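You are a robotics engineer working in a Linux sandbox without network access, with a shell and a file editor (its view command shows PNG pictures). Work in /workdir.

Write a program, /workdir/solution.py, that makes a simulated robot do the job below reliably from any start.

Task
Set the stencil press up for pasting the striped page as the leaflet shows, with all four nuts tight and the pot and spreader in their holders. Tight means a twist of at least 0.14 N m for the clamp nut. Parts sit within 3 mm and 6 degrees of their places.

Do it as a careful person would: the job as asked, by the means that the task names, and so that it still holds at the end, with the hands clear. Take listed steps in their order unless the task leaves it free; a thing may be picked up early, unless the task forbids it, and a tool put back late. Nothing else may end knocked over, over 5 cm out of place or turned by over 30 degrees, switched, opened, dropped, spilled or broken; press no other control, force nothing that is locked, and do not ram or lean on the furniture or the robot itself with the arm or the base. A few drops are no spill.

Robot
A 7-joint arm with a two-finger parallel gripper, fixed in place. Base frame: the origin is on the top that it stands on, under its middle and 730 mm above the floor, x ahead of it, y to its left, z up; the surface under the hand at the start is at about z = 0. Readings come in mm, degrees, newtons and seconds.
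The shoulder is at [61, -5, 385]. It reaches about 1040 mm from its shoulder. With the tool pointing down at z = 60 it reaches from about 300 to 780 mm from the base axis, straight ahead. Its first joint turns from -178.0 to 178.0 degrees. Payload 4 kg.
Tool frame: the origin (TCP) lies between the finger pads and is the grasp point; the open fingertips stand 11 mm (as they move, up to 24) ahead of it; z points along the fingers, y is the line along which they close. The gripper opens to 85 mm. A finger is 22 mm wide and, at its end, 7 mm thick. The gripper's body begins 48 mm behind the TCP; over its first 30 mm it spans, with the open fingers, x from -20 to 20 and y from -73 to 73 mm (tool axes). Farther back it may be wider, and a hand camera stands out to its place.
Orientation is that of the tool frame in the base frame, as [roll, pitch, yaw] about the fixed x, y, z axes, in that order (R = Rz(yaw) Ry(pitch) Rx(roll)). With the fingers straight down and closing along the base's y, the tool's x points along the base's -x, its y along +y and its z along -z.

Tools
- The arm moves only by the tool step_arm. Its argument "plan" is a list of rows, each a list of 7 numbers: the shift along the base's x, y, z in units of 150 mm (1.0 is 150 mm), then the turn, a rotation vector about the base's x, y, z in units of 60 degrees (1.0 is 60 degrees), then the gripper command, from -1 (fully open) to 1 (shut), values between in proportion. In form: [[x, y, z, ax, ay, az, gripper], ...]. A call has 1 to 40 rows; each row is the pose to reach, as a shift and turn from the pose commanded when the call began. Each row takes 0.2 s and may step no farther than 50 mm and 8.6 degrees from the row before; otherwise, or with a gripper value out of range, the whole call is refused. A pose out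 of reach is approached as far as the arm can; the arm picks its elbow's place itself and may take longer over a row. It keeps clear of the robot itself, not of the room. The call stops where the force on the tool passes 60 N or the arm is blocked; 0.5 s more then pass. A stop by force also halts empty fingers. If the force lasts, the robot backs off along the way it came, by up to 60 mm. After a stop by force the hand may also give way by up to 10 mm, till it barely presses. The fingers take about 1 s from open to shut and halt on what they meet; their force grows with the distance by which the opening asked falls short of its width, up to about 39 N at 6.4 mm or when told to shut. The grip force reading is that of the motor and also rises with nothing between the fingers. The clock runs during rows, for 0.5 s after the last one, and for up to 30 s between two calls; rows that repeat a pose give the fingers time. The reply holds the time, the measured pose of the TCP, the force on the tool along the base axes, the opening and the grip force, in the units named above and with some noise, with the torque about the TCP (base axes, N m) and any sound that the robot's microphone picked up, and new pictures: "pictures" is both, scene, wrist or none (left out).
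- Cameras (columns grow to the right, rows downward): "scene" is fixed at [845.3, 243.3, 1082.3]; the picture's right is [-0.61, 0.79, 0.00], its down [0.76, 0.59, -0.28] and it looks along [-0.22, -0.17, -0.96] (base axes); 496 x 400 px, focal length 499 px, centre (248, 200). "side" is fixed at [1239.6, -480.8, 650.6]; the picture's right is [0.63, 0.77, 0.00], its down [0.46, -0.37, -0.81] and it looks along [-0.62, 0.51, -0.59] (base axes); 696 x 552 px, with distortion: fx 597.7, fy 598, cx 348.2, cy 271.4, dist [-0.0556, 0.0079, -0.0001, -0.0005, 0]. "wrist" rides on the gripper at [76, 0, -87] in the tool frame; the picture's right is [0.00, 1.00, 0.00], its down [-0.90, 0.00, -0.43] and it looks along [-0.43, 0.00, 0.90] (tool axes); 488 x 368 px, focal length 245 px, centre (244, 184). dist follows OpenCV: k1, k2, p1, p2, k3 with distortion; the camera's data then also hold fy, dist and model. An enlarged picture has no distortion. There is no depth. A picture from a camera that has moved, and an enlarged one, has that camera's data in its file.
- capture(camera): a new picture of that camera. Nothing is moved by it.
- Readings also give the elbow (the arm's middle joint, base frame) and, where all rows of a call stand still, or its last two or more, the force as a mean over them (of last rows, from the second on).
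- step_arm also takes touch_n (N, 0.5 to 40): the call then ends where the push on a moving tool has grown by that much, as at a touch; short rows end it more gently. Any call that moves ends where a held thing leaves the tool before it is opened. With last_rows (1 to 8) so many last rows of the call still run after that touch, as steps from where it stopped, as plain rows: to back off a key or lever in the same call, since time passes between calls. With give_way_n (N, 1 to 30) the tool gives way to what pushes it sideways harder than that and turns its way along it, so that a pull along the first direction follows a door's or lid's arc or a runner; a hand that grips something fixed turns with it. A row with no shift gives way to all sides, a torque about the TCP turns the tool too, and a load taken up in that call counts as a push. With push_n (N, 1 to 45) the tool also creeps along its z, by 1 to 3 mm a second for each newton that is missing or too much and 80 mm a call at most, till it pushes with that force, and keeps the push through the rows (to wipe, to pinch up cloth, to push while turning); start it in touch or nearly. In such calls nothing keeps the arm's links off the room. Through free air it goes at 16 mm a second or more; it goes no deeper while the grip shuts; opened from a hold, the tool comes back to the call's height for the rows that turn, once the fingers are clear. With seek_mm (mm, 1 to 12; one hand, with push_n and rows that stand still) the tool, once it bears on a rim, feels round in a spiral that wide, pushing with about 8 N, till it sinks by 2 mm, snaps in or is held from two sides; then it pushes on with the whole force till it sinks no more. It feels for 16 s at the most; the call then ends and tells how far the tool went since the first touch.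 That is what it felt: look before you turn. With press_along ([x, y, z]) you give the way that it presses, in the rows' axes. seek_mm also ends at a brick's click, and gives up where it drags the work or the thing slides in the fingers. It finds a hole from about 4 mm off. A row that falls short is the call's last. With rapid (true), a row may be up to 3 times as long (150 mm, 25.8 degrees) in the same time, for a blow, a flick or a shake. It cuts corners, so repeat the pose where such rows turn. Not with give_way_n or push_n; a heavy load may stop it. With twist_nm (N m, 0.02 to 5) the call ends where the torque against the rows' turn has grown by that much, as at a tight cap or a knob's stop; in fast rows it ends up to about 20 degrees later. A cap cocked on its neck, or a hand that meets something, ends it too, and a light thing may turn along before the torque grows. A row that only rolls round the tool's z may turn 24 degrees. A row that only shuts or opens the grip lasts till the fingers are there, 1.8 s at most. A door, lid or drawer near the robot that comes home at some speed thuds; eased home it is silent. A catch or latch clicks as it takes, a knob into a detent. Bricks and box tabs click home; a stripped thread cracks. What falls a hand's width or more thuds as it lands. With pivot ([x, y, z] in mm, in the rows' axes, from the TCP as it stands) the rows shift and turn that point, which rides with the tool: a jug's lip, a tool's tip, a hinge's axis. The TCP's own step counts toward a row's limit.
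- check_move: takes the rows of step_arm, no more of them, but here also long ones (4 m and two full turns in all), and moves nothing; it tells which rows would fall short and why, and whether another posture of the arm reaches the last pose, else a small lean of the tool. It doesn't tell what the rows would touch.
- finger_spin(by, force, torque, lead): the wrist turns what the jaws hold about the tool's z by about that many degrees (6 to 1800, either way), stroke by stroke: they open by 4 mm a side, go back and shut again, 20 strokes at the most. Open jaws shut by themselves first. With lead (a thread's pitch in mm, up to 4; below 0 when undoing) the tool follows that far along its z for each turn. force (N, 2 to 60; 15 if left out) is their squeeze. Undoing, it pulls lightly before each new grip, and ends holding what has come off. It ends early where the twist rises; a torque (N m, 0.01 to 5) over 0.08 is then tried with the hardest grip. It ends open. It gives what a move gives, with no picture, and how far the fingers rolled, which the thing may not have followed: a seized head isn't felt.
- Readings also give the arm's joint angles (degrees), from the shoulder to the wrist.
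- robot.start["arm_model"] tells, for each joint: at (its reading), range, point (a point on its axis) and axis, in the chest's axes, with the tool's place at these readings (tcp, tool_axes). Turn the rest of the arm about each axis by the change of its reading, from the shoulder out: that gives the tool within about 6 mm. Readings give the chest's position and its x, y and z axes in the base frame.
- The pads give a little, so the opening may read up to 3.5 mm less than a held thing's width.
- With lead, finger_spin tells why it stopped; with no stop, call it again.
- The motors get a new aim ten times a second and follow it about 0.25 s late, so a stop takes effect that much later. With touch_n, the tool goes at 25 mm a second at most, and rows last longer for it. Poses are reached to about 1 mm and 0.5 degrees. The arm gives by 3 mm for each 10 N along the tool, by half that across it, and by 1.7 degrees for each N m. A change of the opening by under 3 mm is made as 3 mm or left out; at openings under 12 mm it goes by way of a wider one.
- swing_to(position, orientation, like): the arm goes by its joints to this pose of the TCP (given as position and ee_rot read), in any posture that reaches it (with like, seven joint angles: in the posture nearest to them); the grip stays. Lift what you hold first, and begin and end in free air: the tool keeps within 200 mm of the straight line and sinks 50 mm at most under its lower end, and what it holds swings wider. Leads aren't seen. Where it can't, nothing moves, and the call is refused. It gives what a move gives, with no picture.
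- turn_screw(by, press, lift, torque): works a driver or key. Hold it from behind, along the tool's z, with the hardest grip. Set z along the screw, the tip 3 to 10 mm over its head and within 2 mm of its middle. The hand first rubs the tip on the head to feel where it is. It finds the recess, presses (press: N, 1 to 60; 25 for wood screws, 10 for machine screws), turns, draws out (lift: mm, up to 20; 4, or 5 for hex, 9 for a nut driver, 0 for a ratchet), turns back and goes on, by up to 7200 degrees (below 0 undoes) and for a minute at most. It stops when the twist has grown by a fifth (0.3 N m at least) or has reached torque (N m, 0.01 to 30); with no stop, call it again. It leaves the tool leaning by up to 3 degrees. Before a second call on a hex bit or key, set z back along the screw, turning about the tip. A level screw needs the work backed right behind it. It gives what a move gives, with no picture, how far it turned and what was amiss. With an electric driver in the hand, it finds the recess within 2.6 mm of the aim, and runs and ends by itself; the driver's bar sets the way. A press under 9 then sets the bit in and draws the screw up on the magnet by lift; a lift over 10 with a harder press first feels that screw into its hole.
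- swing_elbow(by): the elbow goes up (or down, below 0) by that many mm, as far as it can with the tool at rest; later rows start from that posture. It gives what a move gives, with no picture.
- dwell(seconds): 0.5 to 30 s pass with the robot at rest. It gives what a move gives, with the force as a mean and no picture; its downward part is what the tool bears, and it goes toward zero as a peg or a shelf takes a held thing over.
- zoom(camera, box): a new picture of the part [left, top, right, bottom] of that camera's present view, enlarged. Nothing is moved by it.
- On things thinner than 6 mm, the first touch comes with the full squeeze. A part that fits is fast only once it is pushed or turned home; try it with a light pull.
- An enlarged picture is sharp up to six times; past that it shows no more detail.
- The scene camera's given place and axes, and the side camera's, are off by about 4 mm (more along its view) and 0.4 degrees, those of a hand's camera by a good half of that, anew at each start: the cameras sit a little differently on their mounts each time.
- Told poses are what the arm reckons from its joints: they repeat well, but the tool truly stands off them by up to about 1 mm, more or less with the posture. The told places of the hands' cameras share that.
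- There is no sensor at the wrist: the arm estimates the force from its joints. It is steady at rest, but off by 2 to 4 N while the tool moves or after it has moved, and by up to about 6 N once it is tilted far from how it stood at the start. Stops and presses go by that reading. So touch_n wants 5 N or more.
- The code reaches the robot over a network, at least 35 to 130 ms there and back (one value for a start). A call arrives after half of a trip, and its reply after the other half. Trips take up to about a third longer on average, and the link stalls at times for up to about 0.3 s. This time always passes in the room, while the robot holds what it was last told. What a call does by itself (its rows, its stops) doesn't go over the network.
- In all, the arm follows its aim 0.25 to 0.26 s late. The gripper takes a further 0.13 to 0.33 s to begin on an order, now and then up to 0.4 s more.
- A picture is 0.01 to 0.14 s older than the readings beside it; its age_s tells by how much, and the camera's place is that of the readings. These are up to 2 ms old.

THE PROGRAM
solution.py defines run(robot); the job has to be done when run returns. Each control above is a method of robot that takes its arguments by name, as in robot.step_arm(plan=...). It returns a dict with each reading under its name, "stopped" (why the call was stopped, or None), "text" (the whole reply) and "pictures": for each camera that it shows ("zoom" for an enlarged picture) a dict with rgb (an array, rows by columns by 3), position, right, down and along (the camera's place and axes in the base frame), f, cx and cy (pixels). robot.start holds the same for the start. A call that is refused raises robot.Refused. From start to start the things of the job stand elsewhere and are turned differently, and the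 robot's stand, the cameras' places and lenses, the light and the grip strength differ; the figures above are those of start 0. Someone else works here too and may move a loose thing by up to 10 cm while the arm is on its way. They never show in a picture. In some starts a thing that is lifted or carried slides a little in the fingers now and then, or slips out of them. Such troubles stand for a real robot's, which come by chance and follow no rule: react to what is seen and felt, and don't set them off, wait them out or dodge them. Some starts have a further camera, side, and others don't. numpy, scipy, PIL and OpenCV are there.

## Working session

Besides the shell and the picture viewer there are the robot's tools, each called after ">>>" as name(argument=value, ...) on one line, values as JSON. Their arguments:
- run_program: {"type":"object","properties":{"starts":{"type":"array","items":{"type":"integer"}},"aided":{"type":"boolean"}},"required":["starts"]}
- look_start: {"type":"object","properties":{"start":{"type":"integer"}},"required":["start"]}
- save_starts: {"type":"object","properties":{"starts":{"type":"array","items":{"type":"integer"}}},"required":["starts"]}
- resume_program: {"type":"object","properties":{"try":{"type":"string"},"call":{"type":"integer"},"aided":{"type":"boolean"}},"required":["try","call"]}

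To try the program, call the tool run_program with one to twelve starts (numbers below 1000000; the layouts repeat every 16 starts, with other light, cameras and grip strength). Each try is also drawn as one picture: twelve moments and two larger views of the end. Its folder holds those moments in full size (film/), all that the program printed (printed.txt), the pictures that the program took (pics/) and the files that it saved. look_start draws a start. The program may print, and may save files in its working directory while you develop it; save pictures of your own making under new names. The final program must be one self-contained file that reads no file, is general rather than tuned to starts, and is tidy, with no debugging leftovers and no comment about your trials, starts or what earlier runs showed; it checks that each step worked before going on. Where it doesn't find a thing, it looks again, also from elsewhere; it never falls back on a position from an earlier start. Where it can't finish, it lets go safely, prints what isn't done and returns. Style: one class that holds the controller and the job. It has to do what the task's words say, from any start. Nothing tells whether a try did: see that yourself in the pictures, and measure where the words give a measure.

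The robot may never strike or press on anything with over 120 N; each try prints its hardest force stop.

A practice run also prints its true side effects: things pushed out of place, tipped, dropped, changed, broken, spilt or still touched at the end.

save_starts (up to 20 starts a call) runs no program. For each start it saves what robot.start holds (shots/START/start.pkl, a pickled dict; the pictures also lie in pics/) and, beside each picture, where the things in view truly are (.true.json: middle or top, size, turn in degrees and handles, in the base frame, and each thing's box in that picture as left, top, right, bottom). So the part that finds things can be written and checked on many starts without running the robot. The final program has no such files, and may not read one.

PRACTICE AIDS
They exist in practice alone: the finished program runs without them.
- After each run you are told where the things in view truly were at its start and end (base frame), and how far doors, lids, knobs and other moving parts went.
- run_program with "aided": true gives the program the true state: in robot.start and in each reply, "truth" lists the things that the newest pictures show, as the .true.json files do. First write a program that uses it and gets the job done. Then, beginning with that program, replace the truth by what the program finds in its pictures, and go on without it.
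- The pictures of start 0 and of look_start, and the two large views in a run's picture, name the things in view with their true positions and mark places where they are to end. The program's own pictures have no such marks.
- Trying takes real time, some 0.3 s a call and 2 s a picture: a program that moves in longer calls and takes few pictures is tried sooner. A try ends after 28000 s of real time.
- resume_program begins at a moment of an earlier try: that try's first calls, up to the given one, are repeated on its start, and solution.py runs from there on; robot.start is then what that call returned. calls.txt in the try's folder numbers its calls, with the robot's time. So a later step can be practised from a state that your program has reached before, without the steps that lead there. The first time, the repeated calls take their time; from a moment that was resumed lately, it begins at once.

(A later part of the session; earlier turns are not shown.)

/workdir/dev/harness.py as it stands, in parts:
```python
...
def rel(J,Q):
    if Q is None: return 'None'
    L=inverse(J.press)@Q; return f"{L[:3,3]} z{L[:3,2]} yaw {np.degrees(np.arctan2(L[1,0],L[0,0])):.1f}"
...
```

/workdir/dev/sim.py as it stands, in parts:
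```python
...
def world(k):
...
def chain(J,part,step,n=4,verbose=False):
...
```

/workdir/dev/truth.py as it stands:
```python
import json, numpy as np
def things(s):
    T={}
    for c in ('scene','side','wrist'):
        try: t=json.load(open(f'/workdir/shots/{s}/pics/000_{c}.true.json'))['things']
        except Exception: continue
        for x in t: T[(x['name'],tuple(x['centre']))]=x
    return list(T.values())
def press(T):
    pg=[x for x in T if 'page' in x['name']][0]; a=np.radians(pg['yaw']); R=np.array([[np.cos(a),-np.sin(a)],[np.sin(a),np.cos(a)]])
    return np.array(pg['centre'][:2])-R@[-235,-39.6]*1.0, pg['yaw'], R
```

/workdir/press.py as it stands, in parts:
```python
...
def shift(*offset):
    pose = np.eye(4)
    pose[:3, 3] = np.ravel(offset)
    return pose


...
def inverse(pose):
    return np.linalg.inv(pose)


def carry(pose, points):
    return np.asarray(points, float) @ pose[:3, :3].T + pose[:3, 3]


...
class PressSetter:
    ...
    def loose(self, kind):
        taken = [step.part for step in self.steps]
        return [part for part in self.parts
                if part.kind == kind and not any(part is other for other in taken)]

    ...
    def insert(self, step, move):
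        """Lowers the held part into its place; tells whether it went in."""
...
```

```bash
cd /workdir && nproc && cat > tmp/p3.py <<'E'
import os; os.environ['OMP_NUM_THREADS']='1'; os.environ['OPENBLAS_NUM_THREADS']='1'
import sys; sys.path.insert(0,'dev')
from sim import *
from multiprocessing import Pool
def f(k):
    J=world(k); out=[]; t=time.time()
    for s in J.steps:
        L=J.loose(s.kind)
        if not L: out.append(s.kind+':missing'); L=[Record(kind=s.kind,failures=0,pose=J.press@shift(-190,20,8)@RESTS[s.kind][0])]; J.parts+=L
        out.append(s.kind[:3]+':'+'+'.join(chain(J,L[0],s))); s.part=L[0]; s.part.pose=J.press@s.place
    return f'{k} {round(time.time()-t)}s '+' '.join(out).replace(',d0.0','')
with Pool(4) as p:
    for r in p.imap(f,range(16)): print(r,flush=True)
E
python3 tmp/p3.py
```

```text
2
0 18s pag:G1(0>0) pin:G2(0>0,d3.5) pin:G2(0>0,d3.5) ste:G2(0>0) bar:G1(0>0) bar:G8(30>30) nut:G1(10>10) nut:G0(0>0) nut:G2(10>10) nut:G3(30>30) pot:G0(0>0) spr:G9(40>50)
1 43s pag:G1(0>0) pin:G2(0>0,d3.5) pin:G2(10>10,d3.5) ste:G2(10>10) bar:G1(0>0) bar:G1(0>0) nut:G3(30>30) nut:G0(0>0) nut:G10(50>50) nut:G3(30>30) pot:G0(0>0) spr:G7(45>45)
2 32s pag:G2(0>0) pin:G2(0>0,d3.5) pin:G2(0>0,d3.5) ste:G1(0>0) bar:NONE bar:G5(20>20) nut:G1(10>10) nut:G0(0>0) nut:G1(10>10) nut:G2(20>20) pot:G0(0>0) spr:S15(0>0)+G9(50>40)
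3 35s pag:G1(0>0) pin:G2(0>0,d3.5) pin:G2(10>10,d3.5) ste:G3(20>20) bar:G1(0>0) bar:G4(10>10) nut:G1(10>10) nut:G0(0>0) nut:G1(10>10) nut:G0(0>0) pot:G4(30>30) spr:S16(10>10)+G10(40>50)
4 17s pag:G1(0>0) pin:G2(0>0,d3.5) pin:G2(0>0,d3.5) ste:G2(10>10) bar:G1(0>0) bar:G1(0>0) nut:G1(20>20) nut:G1(10>10) nut:G0(0>0) nut:G0(0>0) pot:G0(0>0) spr:G7(45>45)
5 23s pag:G2(10>10) pin:G4(30>30,d3.5) pin:G2(0>0,d3.5) ste:G1(0>0) bar:G3(10>10) bar:G4(20>20) nut:G1(0>0) nut:G0(0>0) nut:G0(0>0) nut:G1(0>0) pot:G1(10>10) spr:S14(5>5)+G8(55>35)
6 14s pag:G1(0>0) pin:G2(10>10,d3.5) pin:G2(0>0,d3.5) ste:G3(20>20) bar:G1(0>0) bar:G2(0>0) nut:G0(0>0) nut:G3(30>30) nut:G1(10>10) nut:G0(0>0) pot:G0(10>10) spr:G6(40>50)
7 23s pag:G2(10>10) pin:G2(10>10,d3.5) pin:G3(10>10,d3.5) ste:G1(0>0) bar:G1(0>0) bar:G8(30>30) nut:G1(10>10) nut:G1(10>10) nut:G1(20>20) nut:G1(20>20) pot:G0(0>0) spr:S14(5>5)+G8(55>35)
8 15s pag:G1(0>0) pin:G3(10>10,d3.5) pin:G2(0>0,d3.5) ste:G2(10>10) bar:G1(0>0) bar:G2(0>0) nut:G2(20>20) nut:G2(20>20) nut:G1(0>0) nut:G0(0>0) pot:G0(10>10) spr:G7(45>45)
9 30s pag:G2(0>0) pin:G3(10>10,d3.5) pin:G2(0>0,d3.5) ste:G1(0>0) bar:G5(20>20) bar:NONE nut:G0(0>0) nut:G1(10>10) nut:G2(10>10) nut:G0(0>0) pot:G0(0>0) spr:S15(0>0)+G9(50>40)
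10 31s pag:G1(0>0) pin:G2(0>0,d3.5) pin:missing pin:G2(0>0,d3.5) ste:G3(20>20) bar:G2(10>10) bar:G4(10>10) nut:G1(0>0) nut:G1(0>0) nut:G0(0>0) nut:G0(0>0) pot:G4(30>30) spr:S16(10>10)+G10(40>50)
11 31s pag:G2(10>10) pin:G2(0>0,d3.5) pin:G2(0>0,d3.5) ste:G1(0>0) bar:G3(10>10) bar:G6(20>20) nut:G3(20>20) nut:G0(0>0) nut:G1(10>10) nut:G0(0>0) pot:G2(20>20) spr:S16(5>5)+G10(50>40)
12 22s pag:G2(0>0) pin:G2(0>0,d3.5) pin:G3(10>10,d3.5) ste:G1(0>0) bar:G3(10>10) bar:G6(30>30) nut:G0(0>0) nut:G1(20>20) nut:G2(0>0) nut:G3(30>30) pot:G0(10>10) spr:S15(0>0)+G9(50>40)
13 17s pag:G1(0>0) pin:G2(0>0,d3.5) pin:G3(10>10,d3.5) ste:G2(10>10) bar:G1(0>0) bar:NONE nut:G1(10>10) nut:G0(0>0) nut:G0(0>0) nut:G0(0>0) pot:G0(10>10) spr:G7(45>45)
14 14s pag:G1(0>0) pin:G2(0>0,d3.5) pin:G2(10>10,d3.5) ste:G2(10>10) bar:G1(0>0) bar:G2(10>10) nut:G1(10>10) nut:G0(0>0) nut:G2(20>20) nut:G1(10>10) pot:G0(0>0) spr:G7(45>45)
15 15s pag:G1(0>0) pin:G3(10>10,d3.5) pin:G2(0>0,d3.5) ste:G2(0>0) bar:G1(0>0) bar:G1(0>0) nut:G2(20>20) nut:G1(0>0) nut:G1(10>10) nut:G0(0>0) pot:G0(0>0) spr:S13(5>5)+G8(55>35)
```

```bash
cd /workdir && cat > tmp/p4.py <<'E'
import sys; sys.path.insert(0,'dev')
from sim import *
for k in (2,9,13):
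    J=world(k)
    for x in things(k):
        if 'bar' in x['name'] or 'stencil'==x['name']: print(k,{a:x[a] for a in x if a not in('box',)}, carry(inverse(J.press),x['centre']))
    print('leaflet',rel(J,J.leaflet),'robot',carry(inverse(J.press),[0,0,0]))
E
python3 tmp/p4.py
```

```text
2 {'name': 'clamp bar', 'centre': [191.0, -246.0, 10.0], 'size': [20.0, 120.0, 12.0], 'yaw': 45.0, 'tilt': 30, 'foot_top_z': [0.0, 20.0]} [-408.95   74.95   10.  ]
2 {'name': 'clamp bar', 'centre': [262.0, -71.0, 14.0], 'size': [20.0, 120.0, 12.0], 'yaw': 135.0, 'tilt': 0, 'foot_top_z': [8.0, 20.0]} [-235.    148.49   14.  ]
leaflet [ -9.54 284.46   0.  ] z[0. 0. 1.] yaw -5.0 robot [-370.06  383.96    0.  ]
9 {'name': 'clamp bar', 'centre': [176.0, -206.0, 14.0], 'size': [20.0, 120.0, 12.0], 'yaw': -54.0, 'tilt': 0, 'foot_top_z': [8.0, 20.0]} [-391.27  113.84   14.  ]
9 {'name': 'clamp bar', 'centre': [211.0, -63.0, 11.0], 'size': [20.0, 120.0, 12.0], 'yaw': -34.0, 'tilt': 15, 'foot_top_z': [0.0, 22.0]} [-265.41  190.21   11.  ]
leaflet [ -0. 232.   0.] z[0. 0. 1.] yaw -0.0 robot [-370.06  383.96    0.  ]
13 {'name': 'clamp bar', 'centre': [605.0, -194.0, 14.0], 'size': [20.0, 120.0, 12.0], 'yaw': -135.0, 'tilt': 0, 'foot_top_z': [8.0, 20.0]} [-235.71   94.04   14.  ]
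13 {'name': 'clamp bar', 'centre': [625.0, -348.0, 11.0], 'size': [20.0, 120.0, 12.0], 'yaw': -143.0, 'tilt': 18, 'foot_top_z': [0.0, 23.0]} [-358.74  188.8    11.  ]
leaflet [  0. 232.   0.] z[0. 0. 1.] yaw 0.0 robot [329.27 384.66   0.  ]
```

```bash
cd /workdir && cat solution.py
```

```text
import sys; sys.path.insert(0,'/workdir/dev')
from harness import *
def run(robot): go(robot)
```

>>> run_program(starts=[19,38,45,39])

```text
start 19: the program ran to its end; ended at 1611 s after 520 calls; force stops 0; side effects: none; picture: runs/021_start19/film.png
truly, at the start (base frame, mm): mounted striped page middle [524.0, 135.0, 15.0], turned 90.0 degrees; framed leaf stencil middle [375.0, 640.0, 16.0], turned 90.0 degrees; red register pin middle [483.0, 529.0, 19.0], turned 174.0 degrees; clamp bar middle [620.0, 4.0, 14.0], turned 155.0 degrees; red register pin middle [319.0, 124.0, 19.0], turned 1.0 degrees; clamp bar middle [296.0, 77.0, 13.0], turned 93.0 degrees; sealed paste pot middle [569.0, 699.0, 30.0], turned 148.0 degrees; pink paste spreader middle [479.0, 622.0, 21.0], turned 180.0 degrees; clamp nut middle [367.0, -12.0, 14.0], turned 167.0 degrees; clamp nut middle [516.0, 49.0, 14.0], turned 158.0 degrees; clamp nut middle [321.0, 182.0, 14.0], turned 118.0 degrees; clamp nut middle [427.0, 36.0, 14.0], turned 173.0 degrees; stencil press middle [485.0, 370.0, 28.0], turned 90.0 degrees; pink project board middle [465.0, 370.0, 10.0], turned 90.0 degrees
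truly, at the end (base frame, mm): mounted striped page middle [483.0, 335.0, 26.0], turned 90.0 degrees; framed leaf stencil middle [503.0, 335.0, 29.0], turned 90.0 degrees; red register pin middle [406.0, 293.0, 23.0], turned 162.0 degrees; clamp bar middle [502.0, 258.0, 31.0], turned 90.0 degrees; red register pin middle [407.0, 377.0, 23.0], turned 40.0 degrees; clamp bar middle [503.0, 411.0, 31.0], turned 90.0 degrees; sealed paste pot middle [444.0, 467.0, 33.0], turned 160.0 degrees; pink paste spreader middle [539.0, 466.0, 63.0], turned 90.0 degrees; clamp nut middle [545.0, 258.0, 43.0], turned 169.0 degrees; clamp nut middle [545.0, 410.0, 43.0], turned 176.0 degrees; clamp nut middle [461.0, 258.0, 43.0], turned 103.0 degrees; clamp nut middle [461.0, 410.0, 43.0], turned 172.0 degrees; stencil press middle [485.0, 369.0, 28.0], turned 90.0 degrees; pink project board middle [465.0, 370.0, 10.0], turned 90.0 degrees; press leaflet middle [157.0, 412.0, 133.0], turned 83.0 degrees
END t 1610.8 {'ANEW': 1, 'slipped': 0, 'leant': 0, 'UNWIND': 18, 'fell short': 4, 'MOVED': 0, 'gripped': 14, 'sought': 1, 'Stopped': 0, 'Not done': 0} real 1978 views 153 done 12

start 38: the program ran to its end; ended at 1504 s after 520 calls; force stops 0; side effects: none; picture: runs/021_start38/film.png
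truly, at the start (base frame, mm): mounted striped page middle [664.0, -135.0, 15.0], turned 135.0 degrees; framed leaf stencil middle [201.0, 117.0, 16.0], turned 135.0 degrees; red register pin middle [356.0, -189.0, 11.0], turned -113.0 degrees; clamp bar middle [569.0, -230.0, 14.0], turned -135.0 degrees; red register pin middle [465.0, -215.0, 19.0], turned -143.0 degrees; clamp bar middle [724.0, -246.0, 14.0], turned -27.0 degrees; sealed paste pot middle [366.0, 276.0, 30.0], turned 164.0 degrees; pink paste spreader middle [288.0, 178.0, 21.0], turned -135.0 degrees; clamp nut middle [603.0, -358.0, 14.0], turned 94.0 degrees; clamp nut middle [860.0, -179.0, 8.0], turned 15.0 degrees; clamp nut middle [702.0, -351.0, 6.0], turned 169.0 degrees; clamp nut middle [589.0, -312.0, 14.0], turned 123.0 degrees; press leaflet middle [283.0, -265.0, 133.0], turned 137.0 degrees; pink project board middle [456.0, -10.0, 10.0], turned 135.0 degrees; stencil press middle [470.0, 4.0, 28.0], turned 135.0 degrees
truly, at the end (base frame, mm): mounted striped page middle [495.0, -22.0, 26.0], turned 135.0 degrees; framed leaf stencil middle [509.0, -9.0, 29.0], turned 135.0 degrees; red register pin middle [411.0, -47.0, 23.0], turned 136.0 degrees; clamp bar middle [562.0, -62.0, 31.0], turned -45.0 degrees; red register pin middle [470.0, -106.0, 23.0], turned -141.0 degrees; clamp bar middle [454.0, 45.0, 31.0], turned -45.0 degrees; sealed paste pot middle [373.0, 44.0, 33.0], turned 153.0 degrees; pink paste spreader middle [441.0, 111.0, 63.0], turned -45.0 degrees; clamp nut middle [484.0, 75.0, 43.0], turned 107.0 degrees; clamp nut middle [425.0, 15.0, 43.0], turned 83.0 degrees; clamp nut middle [592.0, -33.0, 43.0], turned 166.0 degrees; clamp nut middle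 [532.0, -92.0, 43.0], turned 113.0 degrees; stencil press middle [471.0, 3.0, 28.0], turned 135.0 degrees; pink project board middle [456.0, -10.0, 10.0], turned 135.0 degrees; press leaflet middle [283.0, -265.0, 133.0], turned 137.0 degrees
END t 1503.7 {'ANEW': 0, 'slipped': 0, 'leant': 2, 'UNWIND': 9, 'fell short': 0, 'MOVED': 0, 'gripped': 15, 'sought': 3, 'Stopped': 0, 'Not done': 0} real 1935 views 150 done 12

start 45: the program ran to its end; ended at 1371 s after 448 calls; force stops 0; side effects: none; picture: runs/021_start45/film.png
truly, at the start (base frame, mm): mounted striped page middle [699.0, -99.0, 15.0], turned 135.0 degrees; framed leaf stencil middle [237.0, 152.0, 16.0], turned 135.0 degrees; red register pin middle [503.0, -148.0, 19.0], turned 92.0 degrees; clamp bar middle [605.0, -194.0, 14.0], turned -135.0 degrees; red register pin middle [345.0, -62.0, 11.0], turned 22.0 degrees; clamp bar middle [625.0, -348.0, 11.0], turned -143.0 degrees; sealed paste pot middle [363.0, 286.0, 30.0], turned -109.0 degrees; pink paste spreader middle [323.0, 213.0, 21.0], turned -135.0 degrees; clamp nut middle [685.0, -328.0, 14.0], turned 136.0 degrees; clamp nut middle [643.0, -283.0, 14.0], turned 21.0 degrees; clamp nut middle [473.0, -182.0, 14.0], turned -58.0 degrees; clamp nut middle [595.0, -237.0, 14.0], turned 137.0 degrees; stencil press middle [506.0, 39.0, 28.0], turned 135.0 degrees; pink project board middle [491.0, 25.0, 10.0], turned 135.0 degrees
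truly, at the end (base frame, mm): mounted striped page middle [530.0, 13.0, 26.0], turned 135.0 degrees; framed leaf stencil middle [544.0, 26.0, 29.0], turned 135.0 degrees; red register pin middle [505.0, -71.0, 23.0], turned 60.0 degrees; clamp bar middle [597.0, -27.0, 31.0], turned -45.0 degrees; red register pin middle [445.0, -11.0, 23.0], turned 21.0 degrees; clamp bar middle [490.0, 80.0, 31.0], turned -45.0 degrees; sealed paste pot middle [408.0, 79.0, 33.0], turned -122.0 degrees; pink paste spreader middle [476.0, 146.0, 63.0], turned -45.0 degrees; clamp nut middle [459.0, 51.0, 43.0], turned 100.0 degrees; clamp nut middle [519.0, 110.0, 43.0], turned 31.0 degrees; clamp nut middle [626.0, 3.0, 43.0], turned -56.0 degrees; clamp nut middle [567.0, -57.0, 43.0], turned 115.0 degrees; stencil press middle [505.0, 39.0, 28.0], turned 135.0 degrees; pink project board middle [491.0, 25.0, 10.0], turned 135.0 degrees; press leaflet middle [293.0, -245.0, 133.0], turned 134.0 degrees
END t 1371.0 {'ANEW': 0, 'slipped': 0, 'leant': 0, 'UNWIND': 4, 'fell short': 0, 'MOVED': 0, 'gripped': 13, 'sought': 0, 'Stopped': 0, 'Not done': 0} real 1753 views 156 done 12

start 39: the program ran to its end; ended at 1321 s after 440 calls; force stops 0; side effects: none; picture: runs/021_start39/film.png
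truly, at the start (base frame, mm): mounted striped page middle [325.0, -275.0, 15.0], turned 45.0 degrees; framed leaf stencil middle [576.0, 187.0, 16.0], turned 45.0 degrees; red register pin middle [419.0, 87.0, 19.0], turned 77.0 degrees; clamp bar middle [255.0, -433.0, 14.0], turned -124.0 degrees; red register pin middle [395.0, 115.0, 11.0], turned -68.0 degrees; clamp bar middle [191.0, -141.0, 14.0], turned 135.0 degrees; sealed paste pot middle [712.0, 45.0, 30.0], turned 150.0 degrees; pink paste spreader middle [637.0, 101.0, 21.0], turned 135.0 degrees; clamp nut middle [168.0, -237.0, 14.0], turned 136.0 degrees; clamp nut middle [141.0, -284.0, 14.0], turned 162.0 degrees; clamp nut middle [281.0, -57.0, 14.0], turned -141.0 degrees; clamp nut middle [93.0, -247.0, 14.0], turned 14.0 degrees; press leaflet middle [281.0, 216.0, 133.0], turned 41.0 degrees; stencil press middle [463.0, -81.0, 28.0], turned 45.0 degrees; pink project board middle [449.0, -67.0, 10.0], turned 45.0 degrees
truly, at the end (base frame, mm): mounted striped page middle [438.0, -106.0, 26.0], turned 45.0 degrees; framed leaf stencil middle [451.0, -120.0, 29.0], turned 45.0 degrees; red register pin middle [353.0, -81.0, 23.0], turned 86.0 degrees; clamp bar middle [504.0, -66.0, 31.0], turned -135.0 degrees; red register pin middle [413.0, -22.0, 23.0], turned -100.0 degrees; clamp bar middle [398.0, -173.0, 31.0], turned 45.0 degrees; sealed paste pot middle [504.0, 15.0, 33.0], turned 146.0 degrees; pink paste spreader middle [571.0, -52.0, 63.0], turned -135.0 degrees; clamp nut middle [535.0, -95.0, 43.0], turned 139.0 degrees; clamp nut middle [475.0, -36.0, 43.0], turned 171.0 degrees; clamp nut middle [368.0, -143.0, 43.0], turned -157.0 degrees; clamp nut middle [427.0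, -203.0, 43.0], turned 24.0 degrees; stencil press middle [463.0, -82.0, 28.0], turned 45.0 degrees; pink project board middle [449.0, -67.0, 10.0], turned 45.0 degrees; press leaflet middle [281.0, 216.0, 133.0], turned 41.0 degrees
END t 1320.8 {'ANEW': 1, 'slipped': 0, 'leant': 0, 'UNWIND': 2, 'fell short': 0, 'MOVED': 0, 'gripped': 13, 'sought': 0, 'Stopped': 0, 'Not done': 0} real 1674 views 150 done 12
```

```bash
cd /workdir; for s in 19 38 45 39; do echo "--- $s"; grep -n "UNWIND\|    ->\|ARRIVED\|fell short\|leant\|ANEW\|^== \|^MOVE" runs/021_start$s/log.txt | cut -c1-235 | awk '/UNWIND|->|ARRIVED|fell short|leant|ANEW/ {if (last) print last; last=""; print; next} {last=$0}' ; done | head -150
```

```text
--- 19
211:MOVE nut t=679.5 cost 0.5 stage False  from tilt 0 post [  5.  50. 122.  -0.   8.   7.] to tilt 0 post [ 46.  58.  79.  -0.  43. -31.] grip [ 0.  -0.  20.5]
213:  ANEW t 685.9
286:MOVE spreader t=1189.0 cost 16.3 stage True [-260.   -40.    13.5] z[-0.87  0.5   0.  ] yaw -120.0 from tilt 10 post [  53.   77.   39.   -7.   56. -147.] to tilt 10 post [18. 58. 92.  7. 38. 44.] grip [ 1.97 -0.   21.74]
287:  UNWIND [41.0, 51.8, -8.1, 108.2, 9.7, -8.2, 5.7] want [  53.   72.    0.   40.   -7.   60. -140.] off [160.9 151.9]
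288:    -> [41.6, 16.2, 0.8, 89.8, -7.1, 60.0, -139.4] None 404
296:MOVE spreader t=1233.5 cost 9.7 stage False  from tilt 40 post [ 38.  61. 122.  37. -18. -69.] to tilt 50 post [ 65.  67.  89.  44.  -2. 125.] grip [-2.47 -0.   26.38]
297:  UNWIND [-1.6, 53.3, -17.2, 91.6, 10.6, 43.8, -47.9] want [ 39.  53.   0. 125. -72. -39.   4.] off [30.4 49.3]
298:    -> [41.3, 38.3, 0.4, 90.0, -71.9, -39.4, 3.2] None 422
300:MOVE spreader t=1248.5 cost 9.6 stage False  from tilt 50 post [ 43.  68. 121.  49. -21. -77.] to tilt 40 post [ 61.  63.  87.  34.   7. 128.] grip [-6.71 -0.   23.62]
303:  UNWIND [44.9, 58.7, 2.5, 124.8, -70.1, -49.1, -5.4] want [61. 57.  0. 88. 72. 36. 58.] off [352.1 158.9]
304:    -> [43.7, 42.2, 4.5, 89.9, -71.3, -49.0, -5.7] None 418
305:  STOP fell short [0.1, -0.3, -2.9] [  77.92 -104.72  182.51] z[ 0.02 -0.75 -0.66] yaw 23.4
306:  UNWIND [50.9, 54.2, -8.5, 88.4, -90.8, -43.3, 175.0] want [61. 57.  0. 88. 72. 36. 58.] off [97.8 58.2]
307:    -> [37.5, 34.4, -5.3, 89.7, -93.2, -40.4, 175.1] None 406
308:  STOP fell short [-0.6, 0.8, -3.4] [ -57.03 -217.92  401.55] z[-0.05 -0.87 -0.49] yaw 4.0
309:  UNWIND [33.1, 35.4, -12.9, 89.7, -89.9, -44.1, 174.9] want [61. 57.  0. 88. 72. 36. 58.] off [371.8  79.6]
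310:    -> [32.6, 34.9, -13.0, 89.4, -90.7, -43.9, 176.1] None 408
311:  STOP fell short [-1.9, -0.2, -2.3] [ -57.63 -218.52  403.55] z[-0.05 -0.87 -0.49] yaw 4.4
312:  ARRIVED False [34.2, 35.0, -10.9, 90.0, -89.9, -43.0, 175.0] want [61. 57.  0. 88. 72. 36. 58.]
313:  STOP fell short [-1.4, -0.1, -3.0] [ -58.23 -218.52  406.65] z[-0.05 -0.87 -0.49] yaw 4.4
317:MOVE spreader t=1289.8 cost 11.5 stage False  from tilt 40 post [ 37.  61. 122.  37. -18. 112.] to tilt 50 post [ 65.  67.  89.  44.  -2. -55.] grip [ 2.47 -0.   26.38]
318:  UNWIND [32.1, 62.2, -17.3, 124.8, -70.5, -67.2, -0.8] want [ 39.  53.   0. 125. 108.  39.   4.] off [  1.8 179.9]
319:    -> [40.8, 38.2, -0.1, 89.5, 107.6, 38.9, 4.7] None 423
320:  ARRIVED True [38.7, 52.8, 0.0, 124.5, 108.3, 39.0, 4.1] want [ 39.  53.   0. 125. 108.  39.   4.]
322:MOVE spreader t=1309.3 cost 18.2 stage True [-340.    40.    13.5] z[-0.87 -0.5   0.  ] yaw -60.0 from tilt 7 post [ 10.  53. 108.  -4.  14. -41.] to tilt 5 post [  0.  51. 116.  -4.  16. 119.] grip [ 1.99 -0.   23.27]
323:  UNWIND [38.7, 52.8, 0.0, 124.5, 108.3, 39.0, 4.1] want [ 10.  46.   0. 108. -11.  20. -30.] off [ 21.8 177.2]
324:    -> [40.6, 26.2, -0.5, 89.8, -10.3, 20.5, -31.3] None 402
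327:MOVE spreader t=1330.0 cost 11.5 stage False  from tilt 40 post [ 38.  61. 122.  37. -18. 112.] to tilt 50 post [ 65.  67.  89.  44.  -2. -55.] grip [ 2.47 -0.   26.38]
328:  UNWIND [12.2, 45.6, 2.6, 108.3, -15.9, 20.7, -26.1] want [ 39.  53.   0. 125. 108.  39.   4.] off [ 22.2 177.3]
329:    -> [41.0, 38.1, 0.2, 89.6, 107.5, 38.9, 4.2] None 423
330:  ARRIVED True [38.3, 52.8, -0.9, 124.5, 108.0, 39.7, 4.1] want [ 39.  53.   0. 125. 108.  39.   4.]
332:MOVE spreader t=1346.9 cost 18.3 stage True [-340.    40.    13.5] z[-0.87 -0.5   0.  ] yaw -60.0 from tilt 7 post [ 10.  53. 108.  -4.  13. -41.] to tilt 5 post [  0.  51. 116.  -4.  16. 119.] grip [ 1.99 -0.   23.27]
333:  UNWIND [38.3, 52.8, -0.9, 124.5, 108.0, 39.7, 4.1] want [ 10.  45.   0. 108. -11.  20. -30.] off [ 23.2 177.3]
334:    -> [39.9, 26.3, -1.4, 89.7, -9.2, 20.4, -31.7] None 403
337:MOVE spreader t=1367.5 cost 11.5 stage False  from tilt 40 post [ 38.  61. 122.  37. -18. 111.] to tilt 50 post [ 65.  67.  89.  44.  -2. -55.] grip [ 2.47 -0.   26.38]
338:  UNWIND [11.5, 45.6, 1.9, 108.3, -15.0, 20.7, -26.7] want [ 39.  53.   0. 125. 108.  39.   4.] off [ 24.3 177.3]
339:    -> [40.8, 38.3, -0.1, 89.9, 108.7, 39.2, 3.2] None 422
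340:  ARRIVED True [39.0, 52.8, -0.1, 124.9, 108.8, 39.4, 3.1] want [ 39.  53.   0. 125. 108.  39.   4.]
342:MOVE spreader t=1384.2 cost 18.0 stage True [-340.    40.    13.5] z[-0.87 -0.5   0.  ] yaw -60.0 from tilt 7 post [ 11.  53. 108.  -4.  13. -41.] to tilt 5 post [  0.  51. 116.  -4.  16. 119.] grip [ 1.99 -0.   23.27]
343:  UNWIND [39.0, 52.8, -0.1, 124.9, 108.8, 39.4, 3.1] want [ 10.  45.   0. 108. -11.  20. -30.] off [ 24.3 177.1]
344:    -> [39.8, 26.2, -1.6, 89.7, -9.2, 20.3, -31.8] None 403
347:MOVE spreader t=1405.1 cost 11.5 stage False  from tilt 40 post [ 38.  61. 122.  37. -18. 111.] to tilt 50 post [ 65.  67.  89.  44.  -2. -55.] grip [ 2.47 -0.   26.38]
348:  UNWIND [11.6, 45.6, 1.9, 108.2, -14.9, 20.7, -26.8] want [ 39.  53.   0. 125. 108.  39.   4.] off [ 24.  177.5]
349:    -> [41.3, 38.1, 0.8, 89.8, 107.8, 38.5, 3.5] None 422
350:  ARRIVED True [38.8, 52.9, -0.5, 124.8, 108.5, 39.6, 3.5] want [ 39.  53.   0. 125. 108.  39.   4.]
352:MOVE spreader t=1422.0 cost 18.0 stage True [-340.    40.    13.5] z[-0.87 -0.5   0.  ] yaw -60.0 from tilt 7 post [ 11.  53. 107.  -4.  14. -42.] to tilt 5 post [  0.  51. 116.  -4.  16. 119.] grip [ 1.99 -0.   23.27]
353:  UNWIND [38.8, 52.9, -0.5, 124.8, 108.5, 39.6, 3.5] want [ 11.  46.   0. 108. -11.  21. -31.] off [ 24.2 177.2]
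354:    -> [40.2, 26.2, -1.1, 89.6, -8.8, 20.9, -32.3] None 401
357:MOVE spreader t=1442.7 cost 11.5 stage False  from tilt 40 post [ 38.  61. 122.  37. -18. 111.] to tilt 50 post [ 65.  67.  89.  44.  -2. -55.] grip [ 2.47 -0.   26.38]
358:  UNWIND [11.8, 45.6, 2.0, 108.0, -14.7, 21.1, -27.1] want [ 39.  53.   0. 125. 108.  39.   4.] off [ 24.2 177.4]
359:    -> [41.0, 38.2, 0.1, 89.6, 107.8, 39.0, 3.6] None 422
360:  ARRIVED True [38.5, 53.0, -1.0, 124.9, 108.6, 40.3, 3.4] want [ 39.  53.   0. 125. 108.  39.   4.]
362:MOVE spreader t=1459.6 cost 18.8 stage True [-340.    40.    13.5] z[-1. -0.  0.] yaw -90.0 from tilt 8 post [  8.  54. 104.  -8.  20. -40.] to tilt 0 post [  3.  50. 119.  -0.  11.  87.] grip [ 6.   -0.   23.09]
363:  UNWIND [38.5, 53.0, -1.0, 124.9, 108.6, 40.3, 3.4] want [  8.  47.   0. 105. -17.  27. -23.] off [ 23.4 177.3]
364:    -> [40.5, 24.1, -0.6, 89.9, -15.8, 27.1, -23.9] None 405
367:MOVE spreader t=1480.7 cost 11.5 stage False  from tilt 40 post [ 38.  61. 122.  37. -18. 111.] to tilt 50 post [ 65.  67.  89.  44.  -2. -55.] grip [ 2.47 -0.   26.38]
368:  UNWIND [10.4, 46.8, 3.6, 104.8, -22.1, 27.7, -18.2] want [ 39.  53.   0. 125. 108.  39.   4.] off [ 24.4 177.6]
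369:    -> [40.7, 38.1, -0.2, 89.6, 107.4, 38.8, 4.2] None 422
370:  ARRIVED True [39.4, 52.8, 0.0, 124.8, 107.9, 39.3, 3.4] want [ 39.  53.   0. 125. 108.  39.   4.]
372:MOVE spreader t=1499.3 cost 18.9 stage True [-340.    40.    13.5] z[-0.87 -0.5   0.  ] yaw -60.0 from tilt 8 post [ 10.  53. 107.  -4.  13. -41.] to tilt 5 post [  1.  51. 116.  -4.  16. 119.] grip [-2.01 -0.   23.27]
373:  UNWIND [39.4, 52.8, 0.0, 124.8, 107.9, 39.3, 3.4] want [ 10.  46.   0. 108. -12.  20. -29.] off [ 29.4 177.3]
374:    -> [40.5, 26.1, -0.4, 89.7, -12.1, 20.8, -28.7] None 404
377:MOVE spreader t=1520.2 cost 11.5 stage False  from tilt 40 post [ 38.  61. 122.  37. -18. 111.] to tilt 50 post [ 65.  67.  89.  44.  -2. -55.] grip [ 2.47 -0.   26.38]
378:  UNWIND [11.4, 45.6, 2.6, 108.0, -17.8, 20.9, -23.8] want [ 39.  53.   0. 125. 108.  39.   4.] off [ 28.6 176.9]
379:    -> [41.4, 38.1, 0.7, 89.7, 107.5, 38.6, 4.0] None 423
380:  ARRIVED True [38.8, 52.8, -0.6, 124.8, 108.2, 39.7, 3.6] want [ 39.  53.   0. 125. 108.  39.   4.]
382:MOVE spreader t=1538.5 cost 11.4 stage False  from tilt 40 post [ 37.  61. 122.  37. -18. 112.] to tilt 50 post [ 65.  67.  89.  44.  -2. -55.] grip [ 2.47 -0.   26.38]
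383:  ARRIVED True [38.4, 52.8, -0.3, 124.4, 108.3, 39.3, 4.0] want [ 39.  53.   0. 125. 108.  39.   4.]
386:  ARRIVED True [52.5, 62.9, -20.3, 90.3, 98.5, 58.5, -140.2] want [ 65.  60.   0.  91. -92. -44.  39.]
--- 38
122:MOVE pin t=112.3 cost 65.9 stage True [-260.  -80.   15.] z[-0.71 -0.71  0.  ] yaw -110.4 from tilt 30 post [ -9.  58. 111.  26.  26.  59.] to tilt 60 post [-19.  74. 110. -20. -61.  20.] grip [ 0.    0.   25.07]
126:  UNWIND [9.7, 52.0, 27.6, 114.0, 6.8, 34.0, 52.3] want [-19.  66.   0. 115.  19. -61.   0.] off [330.   99.1]
127:    -> [25.2, 26.6, 37.5, 90.8, 10.5, 35.8, 43.7] None 401
133:MOVE pin t=150.3 cost 16.0 stage True [-260.  -80.   15.] z[-0.  1. -0.] yaw -110.4 from tilt 0 post [-11.  72.  52.   1.  56.  10.] to tilt 0 post [ -11.   72.   52.   -0.   56. -124.] grip [ 0.   -0.   20.07]
134:  UNWIND [-28.1, 68.7, -10.6, 116.5, 17.8, -62.5, 12.3] want [-11.  67.   0.  52.   1.  61.  10.] off [35.3 61.6]
135:    -> [0.1, 16.1, -0.3, 90.0, 0.6, 60.5, 9.8] None 401
264:MOVE nut t=799.8 cost 3.8 stage False  from tilt 25 post [-14.  79.  41.  -3.  35.  12.] to tilt 40 post [-31.  56. 122. -39.  13. 105.] grip [-4.96 -0.   22.15]
267:  UNWIND [-14.0, 72.8, -0.4, 42.4, -4.1, 40.2, 16.7] want [-31.  52.   0. 123. 112. -42.  -7.] off [471.2  77.1]
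268:    -> [-3.0, 20.3, -4.7, 89.6, -1.4, 40.1, 14.1] None 406
270:  ARRIVED True [-42.4, 54.1, -15.3, 121.9, -57.2, 31.0, 162.8] want [-31.  52.   0. 123. 112. -42.  -7.]
333:MOVE spreader t=1298.2 cost 6.7 stage False  from tilt 40 post [  75.   62.  126.   34.   14. -123.] to tilt 50 post [27. 76. 60. 22. 91. 26.] grip [ 1.53 -0.   21.38]
334:  UNWIND [4.7, 43.1, -2.0, 120.5, -0.2, 26.7, -6.1] want [  77.   53.    0.  127. -122.  -40.    0.] off [173.9  66.6]
335:    -> [0.9, 28.1, 0.5, 90.0, -121.8, -40.0, 0.0] None 405
337:  ARRIVED True [72.2, 53.0, -5.4, 127.0, -118.3, -43.9, -3.1] want [  77.   53.    0.  127. -122.  -40.    0.]
339:MOVE spreader t=1319.2 cost 6.6 stage False  from tilt 40 post [  75.   62.  126.   34.   14. -122.] to tilt 50 post [27. 76. 60. 22. 91. 26.] grip [ 1.53 -0.   21.38]
340:  ARRIVED True [72.0, 53.0, -5.4, 127.0, -118.0, -43.8, -3.1] want [  76.   53.    0.  127. -122.  -40.    0.]
343:  UNWIND [71.2, 52.8, -4.8, 128.0, -116.4, -43.1, -3.7] want [27. 70.  0. 62. 13. 96. 13.] off [176.2 120.1]
344:    -> [11.3, 28.5, 16.7, 90.1, -130.4, -34.1, 6.2] None 411
346:  UNWIND [12.6, 76.0, -36.0, 60.8, -141.2, -105.1, 174.7] want [27. 70.  0. 62. 13. 96. 13.] off [0.6 0.1]
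349:    -> [-31.9, 28.0, -49.8, 88.8, -154.0, -102.6, 174.1] None 402
352:  ARRIVED True [11.3, 77.0, -39.9, 60.8, -138.4, -106.6, 172.9] want [27. 70.  0. 62. 13. 96. 13.]
423:  !! the forearm leant on something, up to 48 N t 1401.3
424:  !! the forearm leant on something, up to 52 N t 1403.2
427:  ARRIVED True [81.9, 52.5, 9.5, 128.3, -126.1, -33.6, 6.3] want [  75.   52.    0.  128. -120.  -40.   -1.]
432:MOVE spreader t=1412.5 cost 10.5 stage False  from tilt 40 post [  75.   62.  125.   34.   14. -123.] to tilt 50 post [27. 76. 60. 22. 91. 26.] grip [ 1.53 -0.   21.38]
434:  ARRIVED True [80.6, 52.5, 6.4, 127.0, -126.9, -36.1, 6.0] want [  76.   53.    0.  127. -123.  -40.    1.]
436:MOVE spreader t=1417.6 cost 10.6 stage False  from tilt 40 post [  75.   62.  125.   34.   14. -123.] to tilt 50 post [27. 76. 60. 22. 91. 26.] grip [ 1.53 -0.   21.38]
437:  ARRIVED True [80.6, 52.6, 6.4, 126.9, -127.0, -36.1, 6.0] want [  76.   53.    0.  127. -123.  -40.    1.]
440:  UNWIND [79.8, 52.5, 7.3, 127.8, -125.6, -34.9, 5.5] want [27. 70.  0. 62. 13. 96. 13.] off [177.2 120.2]
441:    -> [18.2, 29.3, 27.4, 90.6, -140.6, -30.6, 14.1] None 408
443:  UNWIND [13.0, 75.8, -35.3, 60.7, -141.6, -105.2, 175.0] want [27. 70.  0. 62. 13. 96. 13.] off [0.3 0.2]
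446:    -> [-31.5, 27.9, -49.2, 88.5, -154.3, -103.2, 174.6] None 404
449:  ARRIVED True [11.7, 76.8, -38.8, 60.6, -139.1, -106.6, 173.5] want [27. 70.  0. 62. 13. 96. 13.]
456:  UNWIND [11.8, 79.0, -39.7, 58.6, -137.5, -105.2, 173.9] want [ 16.  35.   0. 116.   0.  30. -61.] off [ 56.1 100.1]
459:    -> [1.5, 22.2, 1.6, 89.7, -0.9, 29.8, -60.6] None 414
--- 45
351:MOVE spreader t=1224.8 cost 7.0 stage False  from tilt 45 post [  74.   64.  115.   39.   23. -119.] to tilt 45 post [28. 77. 51. 20. 94. 25.] grip [ 1.41 -0.   22.51]
352:  UNWIND [11.2, 45.3, -2.6, 112.4, 4.2, 32.6, -1.7] want [  76.   56.    0.  116. -126.  -49.    8.] off [175.   79.7]
353:    -> [4.1, 26.1, -1.0, 89.9, -125.6, -49.2, 8.1] None 413
356:  ARRIVED True [72.8, 56.4, -3.6, 116.4, -123.5, -51.3, 5.9] want [  76.   56.    0.  116. -126.  -49.    8.]
358:MOVE spreader t=1247.5 cost 7.1 stage False  from tilt 45 post [  74.   64.  115.   39.   23. -119.] to tilt 45 post [28. 77. 51. 20. 94. 25.] grip [ 1.41 -0.   22.51]
359:  ARRIVED False [72.8, 56.4, -3.6, 116.4, -123.5, -51.3, 5.9] want [  76.   56.    0.  117. -126.  -49.    8.]
360:MOVE spreader t=1247.5 cost 11.1 stage False  from tilt 45 post [  74.   64.  115.   39.   23. -119.] to tilt 45 post [28. 77. 51. 20. 94. 25.] grip [ 1.41 -0.   22.51]
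361:  ARRIVED False [72.8, 56.4, -3.6, 116.4, -123.5, -51.3, 5.9] want [  76.   56.    0.  117. -126.  -49.    8.]
362:MOVE spreader t=1247.5 cost 14.6 stage True [-260.   120.    13.5] z[ 0.97  0.25 -0.  ] yaw 104.7 from tilt 15 post [ 24.  50. 123. -14.  12. -69.] to tilt 15 post [-24.  75.  46.  -2.  74.  -7.] grip [ 1.93 -0.   22.57]
363:  UNWIND [72.8, 56.4, -3.6, 116.4, -123.5, -51.3, 5.9] want [ 23.  43.   0. 123. -36.  24. -34.] off [36.2 59.9]
365:    -> [4.7, 26.2, 0.1, 90.0, -37.4, 24.2, -31.9] None 409
373:MOVE spreader t=1298.7 cost 8.0 stage False  from tilt 50 post [-17.  68. 120.  11. -57. -13.] to tilt 40 post [28. 74. 56. 17. 87. 24.] grip [-6.71 -0.   23.62]
374:  UNWIND [-20.0, 70.3, 9.9, 46.0, -9.9, 79.1, -2.5] want [-17.  59.   0. 126. -12. -55.  -1.] off [31.6 64.8]
375:    -> [4.9, 50.1, 0.5, 89.9, -11.6, -54.7, -1.8] None 437
377:MOVE spreader t=1313.3 cost 8.0 stage False  from tilt 50 post [-18.  68. 120.  11. -56. -13.] to tilt 40 post [28. 74. 56. 17. 87. 24.] grip [-6.71 -0.   23.62]
380:  UNWIND [-12.9, 58.8, 6.6, 123.8, -8.5, -51.2, -8.0] want [28. 68.  0. 58. 11. 92. 14.] off [398.8 111.9]
381:    -> [4.8, 18.2, 0.2, 89.7, 11.0, 92.7, 14.2] None 404
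--- 39
74:MOVE page t=41.7 cost 1.7 stage False  from tilt 10 post [-46.  50. 123.   0.  17.   1.] to tilt 10 post [-14.  49. 121.  -5.  19. -31.] grip [77.39 -0.   14.87]
76:  ANEW t 47.2
349:MOVE spreader t=1254.5 cost 8.2 stage False  from tilt 55 post [ 17.  72. 122. -14. -67.  15.] to tilt 35 post [-16.  76.  45. -25.  87. -40.] grip [-6.85 -0.   23.73]
350:  UNWIND [11.4, 59.4, -20.5, 75.4, 22.0, 47.6, -6.8] want [ 16.  64.   0. 128.  13. -66.   3.] off [27.1 53.4]
351:    -> [-26.9, 19.6, -21.1, 89.0, 9.2, 46.0, 0.9] None 413
353:MOVE spreader t=1261.7 cost 8.2 stage False  from tilt 55 post [ 17.  72. 122. -14. -67.  15.] to tilt 35 post [-16.  76.  45. -25.  87. -40.] grip [-6.85 -0.   23.73]
356:  UNWIND [12.2, 63.0, -5.4, 125.8, 11.0, -62.2, 8.1] want [-16.  71.   0.  46. -16.  94. -25.] off [287.7 112. ]
357:    -> [-11.9, 20.0, -0.6, 90.0, -15.7, 93.5, -25.3] None 400
```

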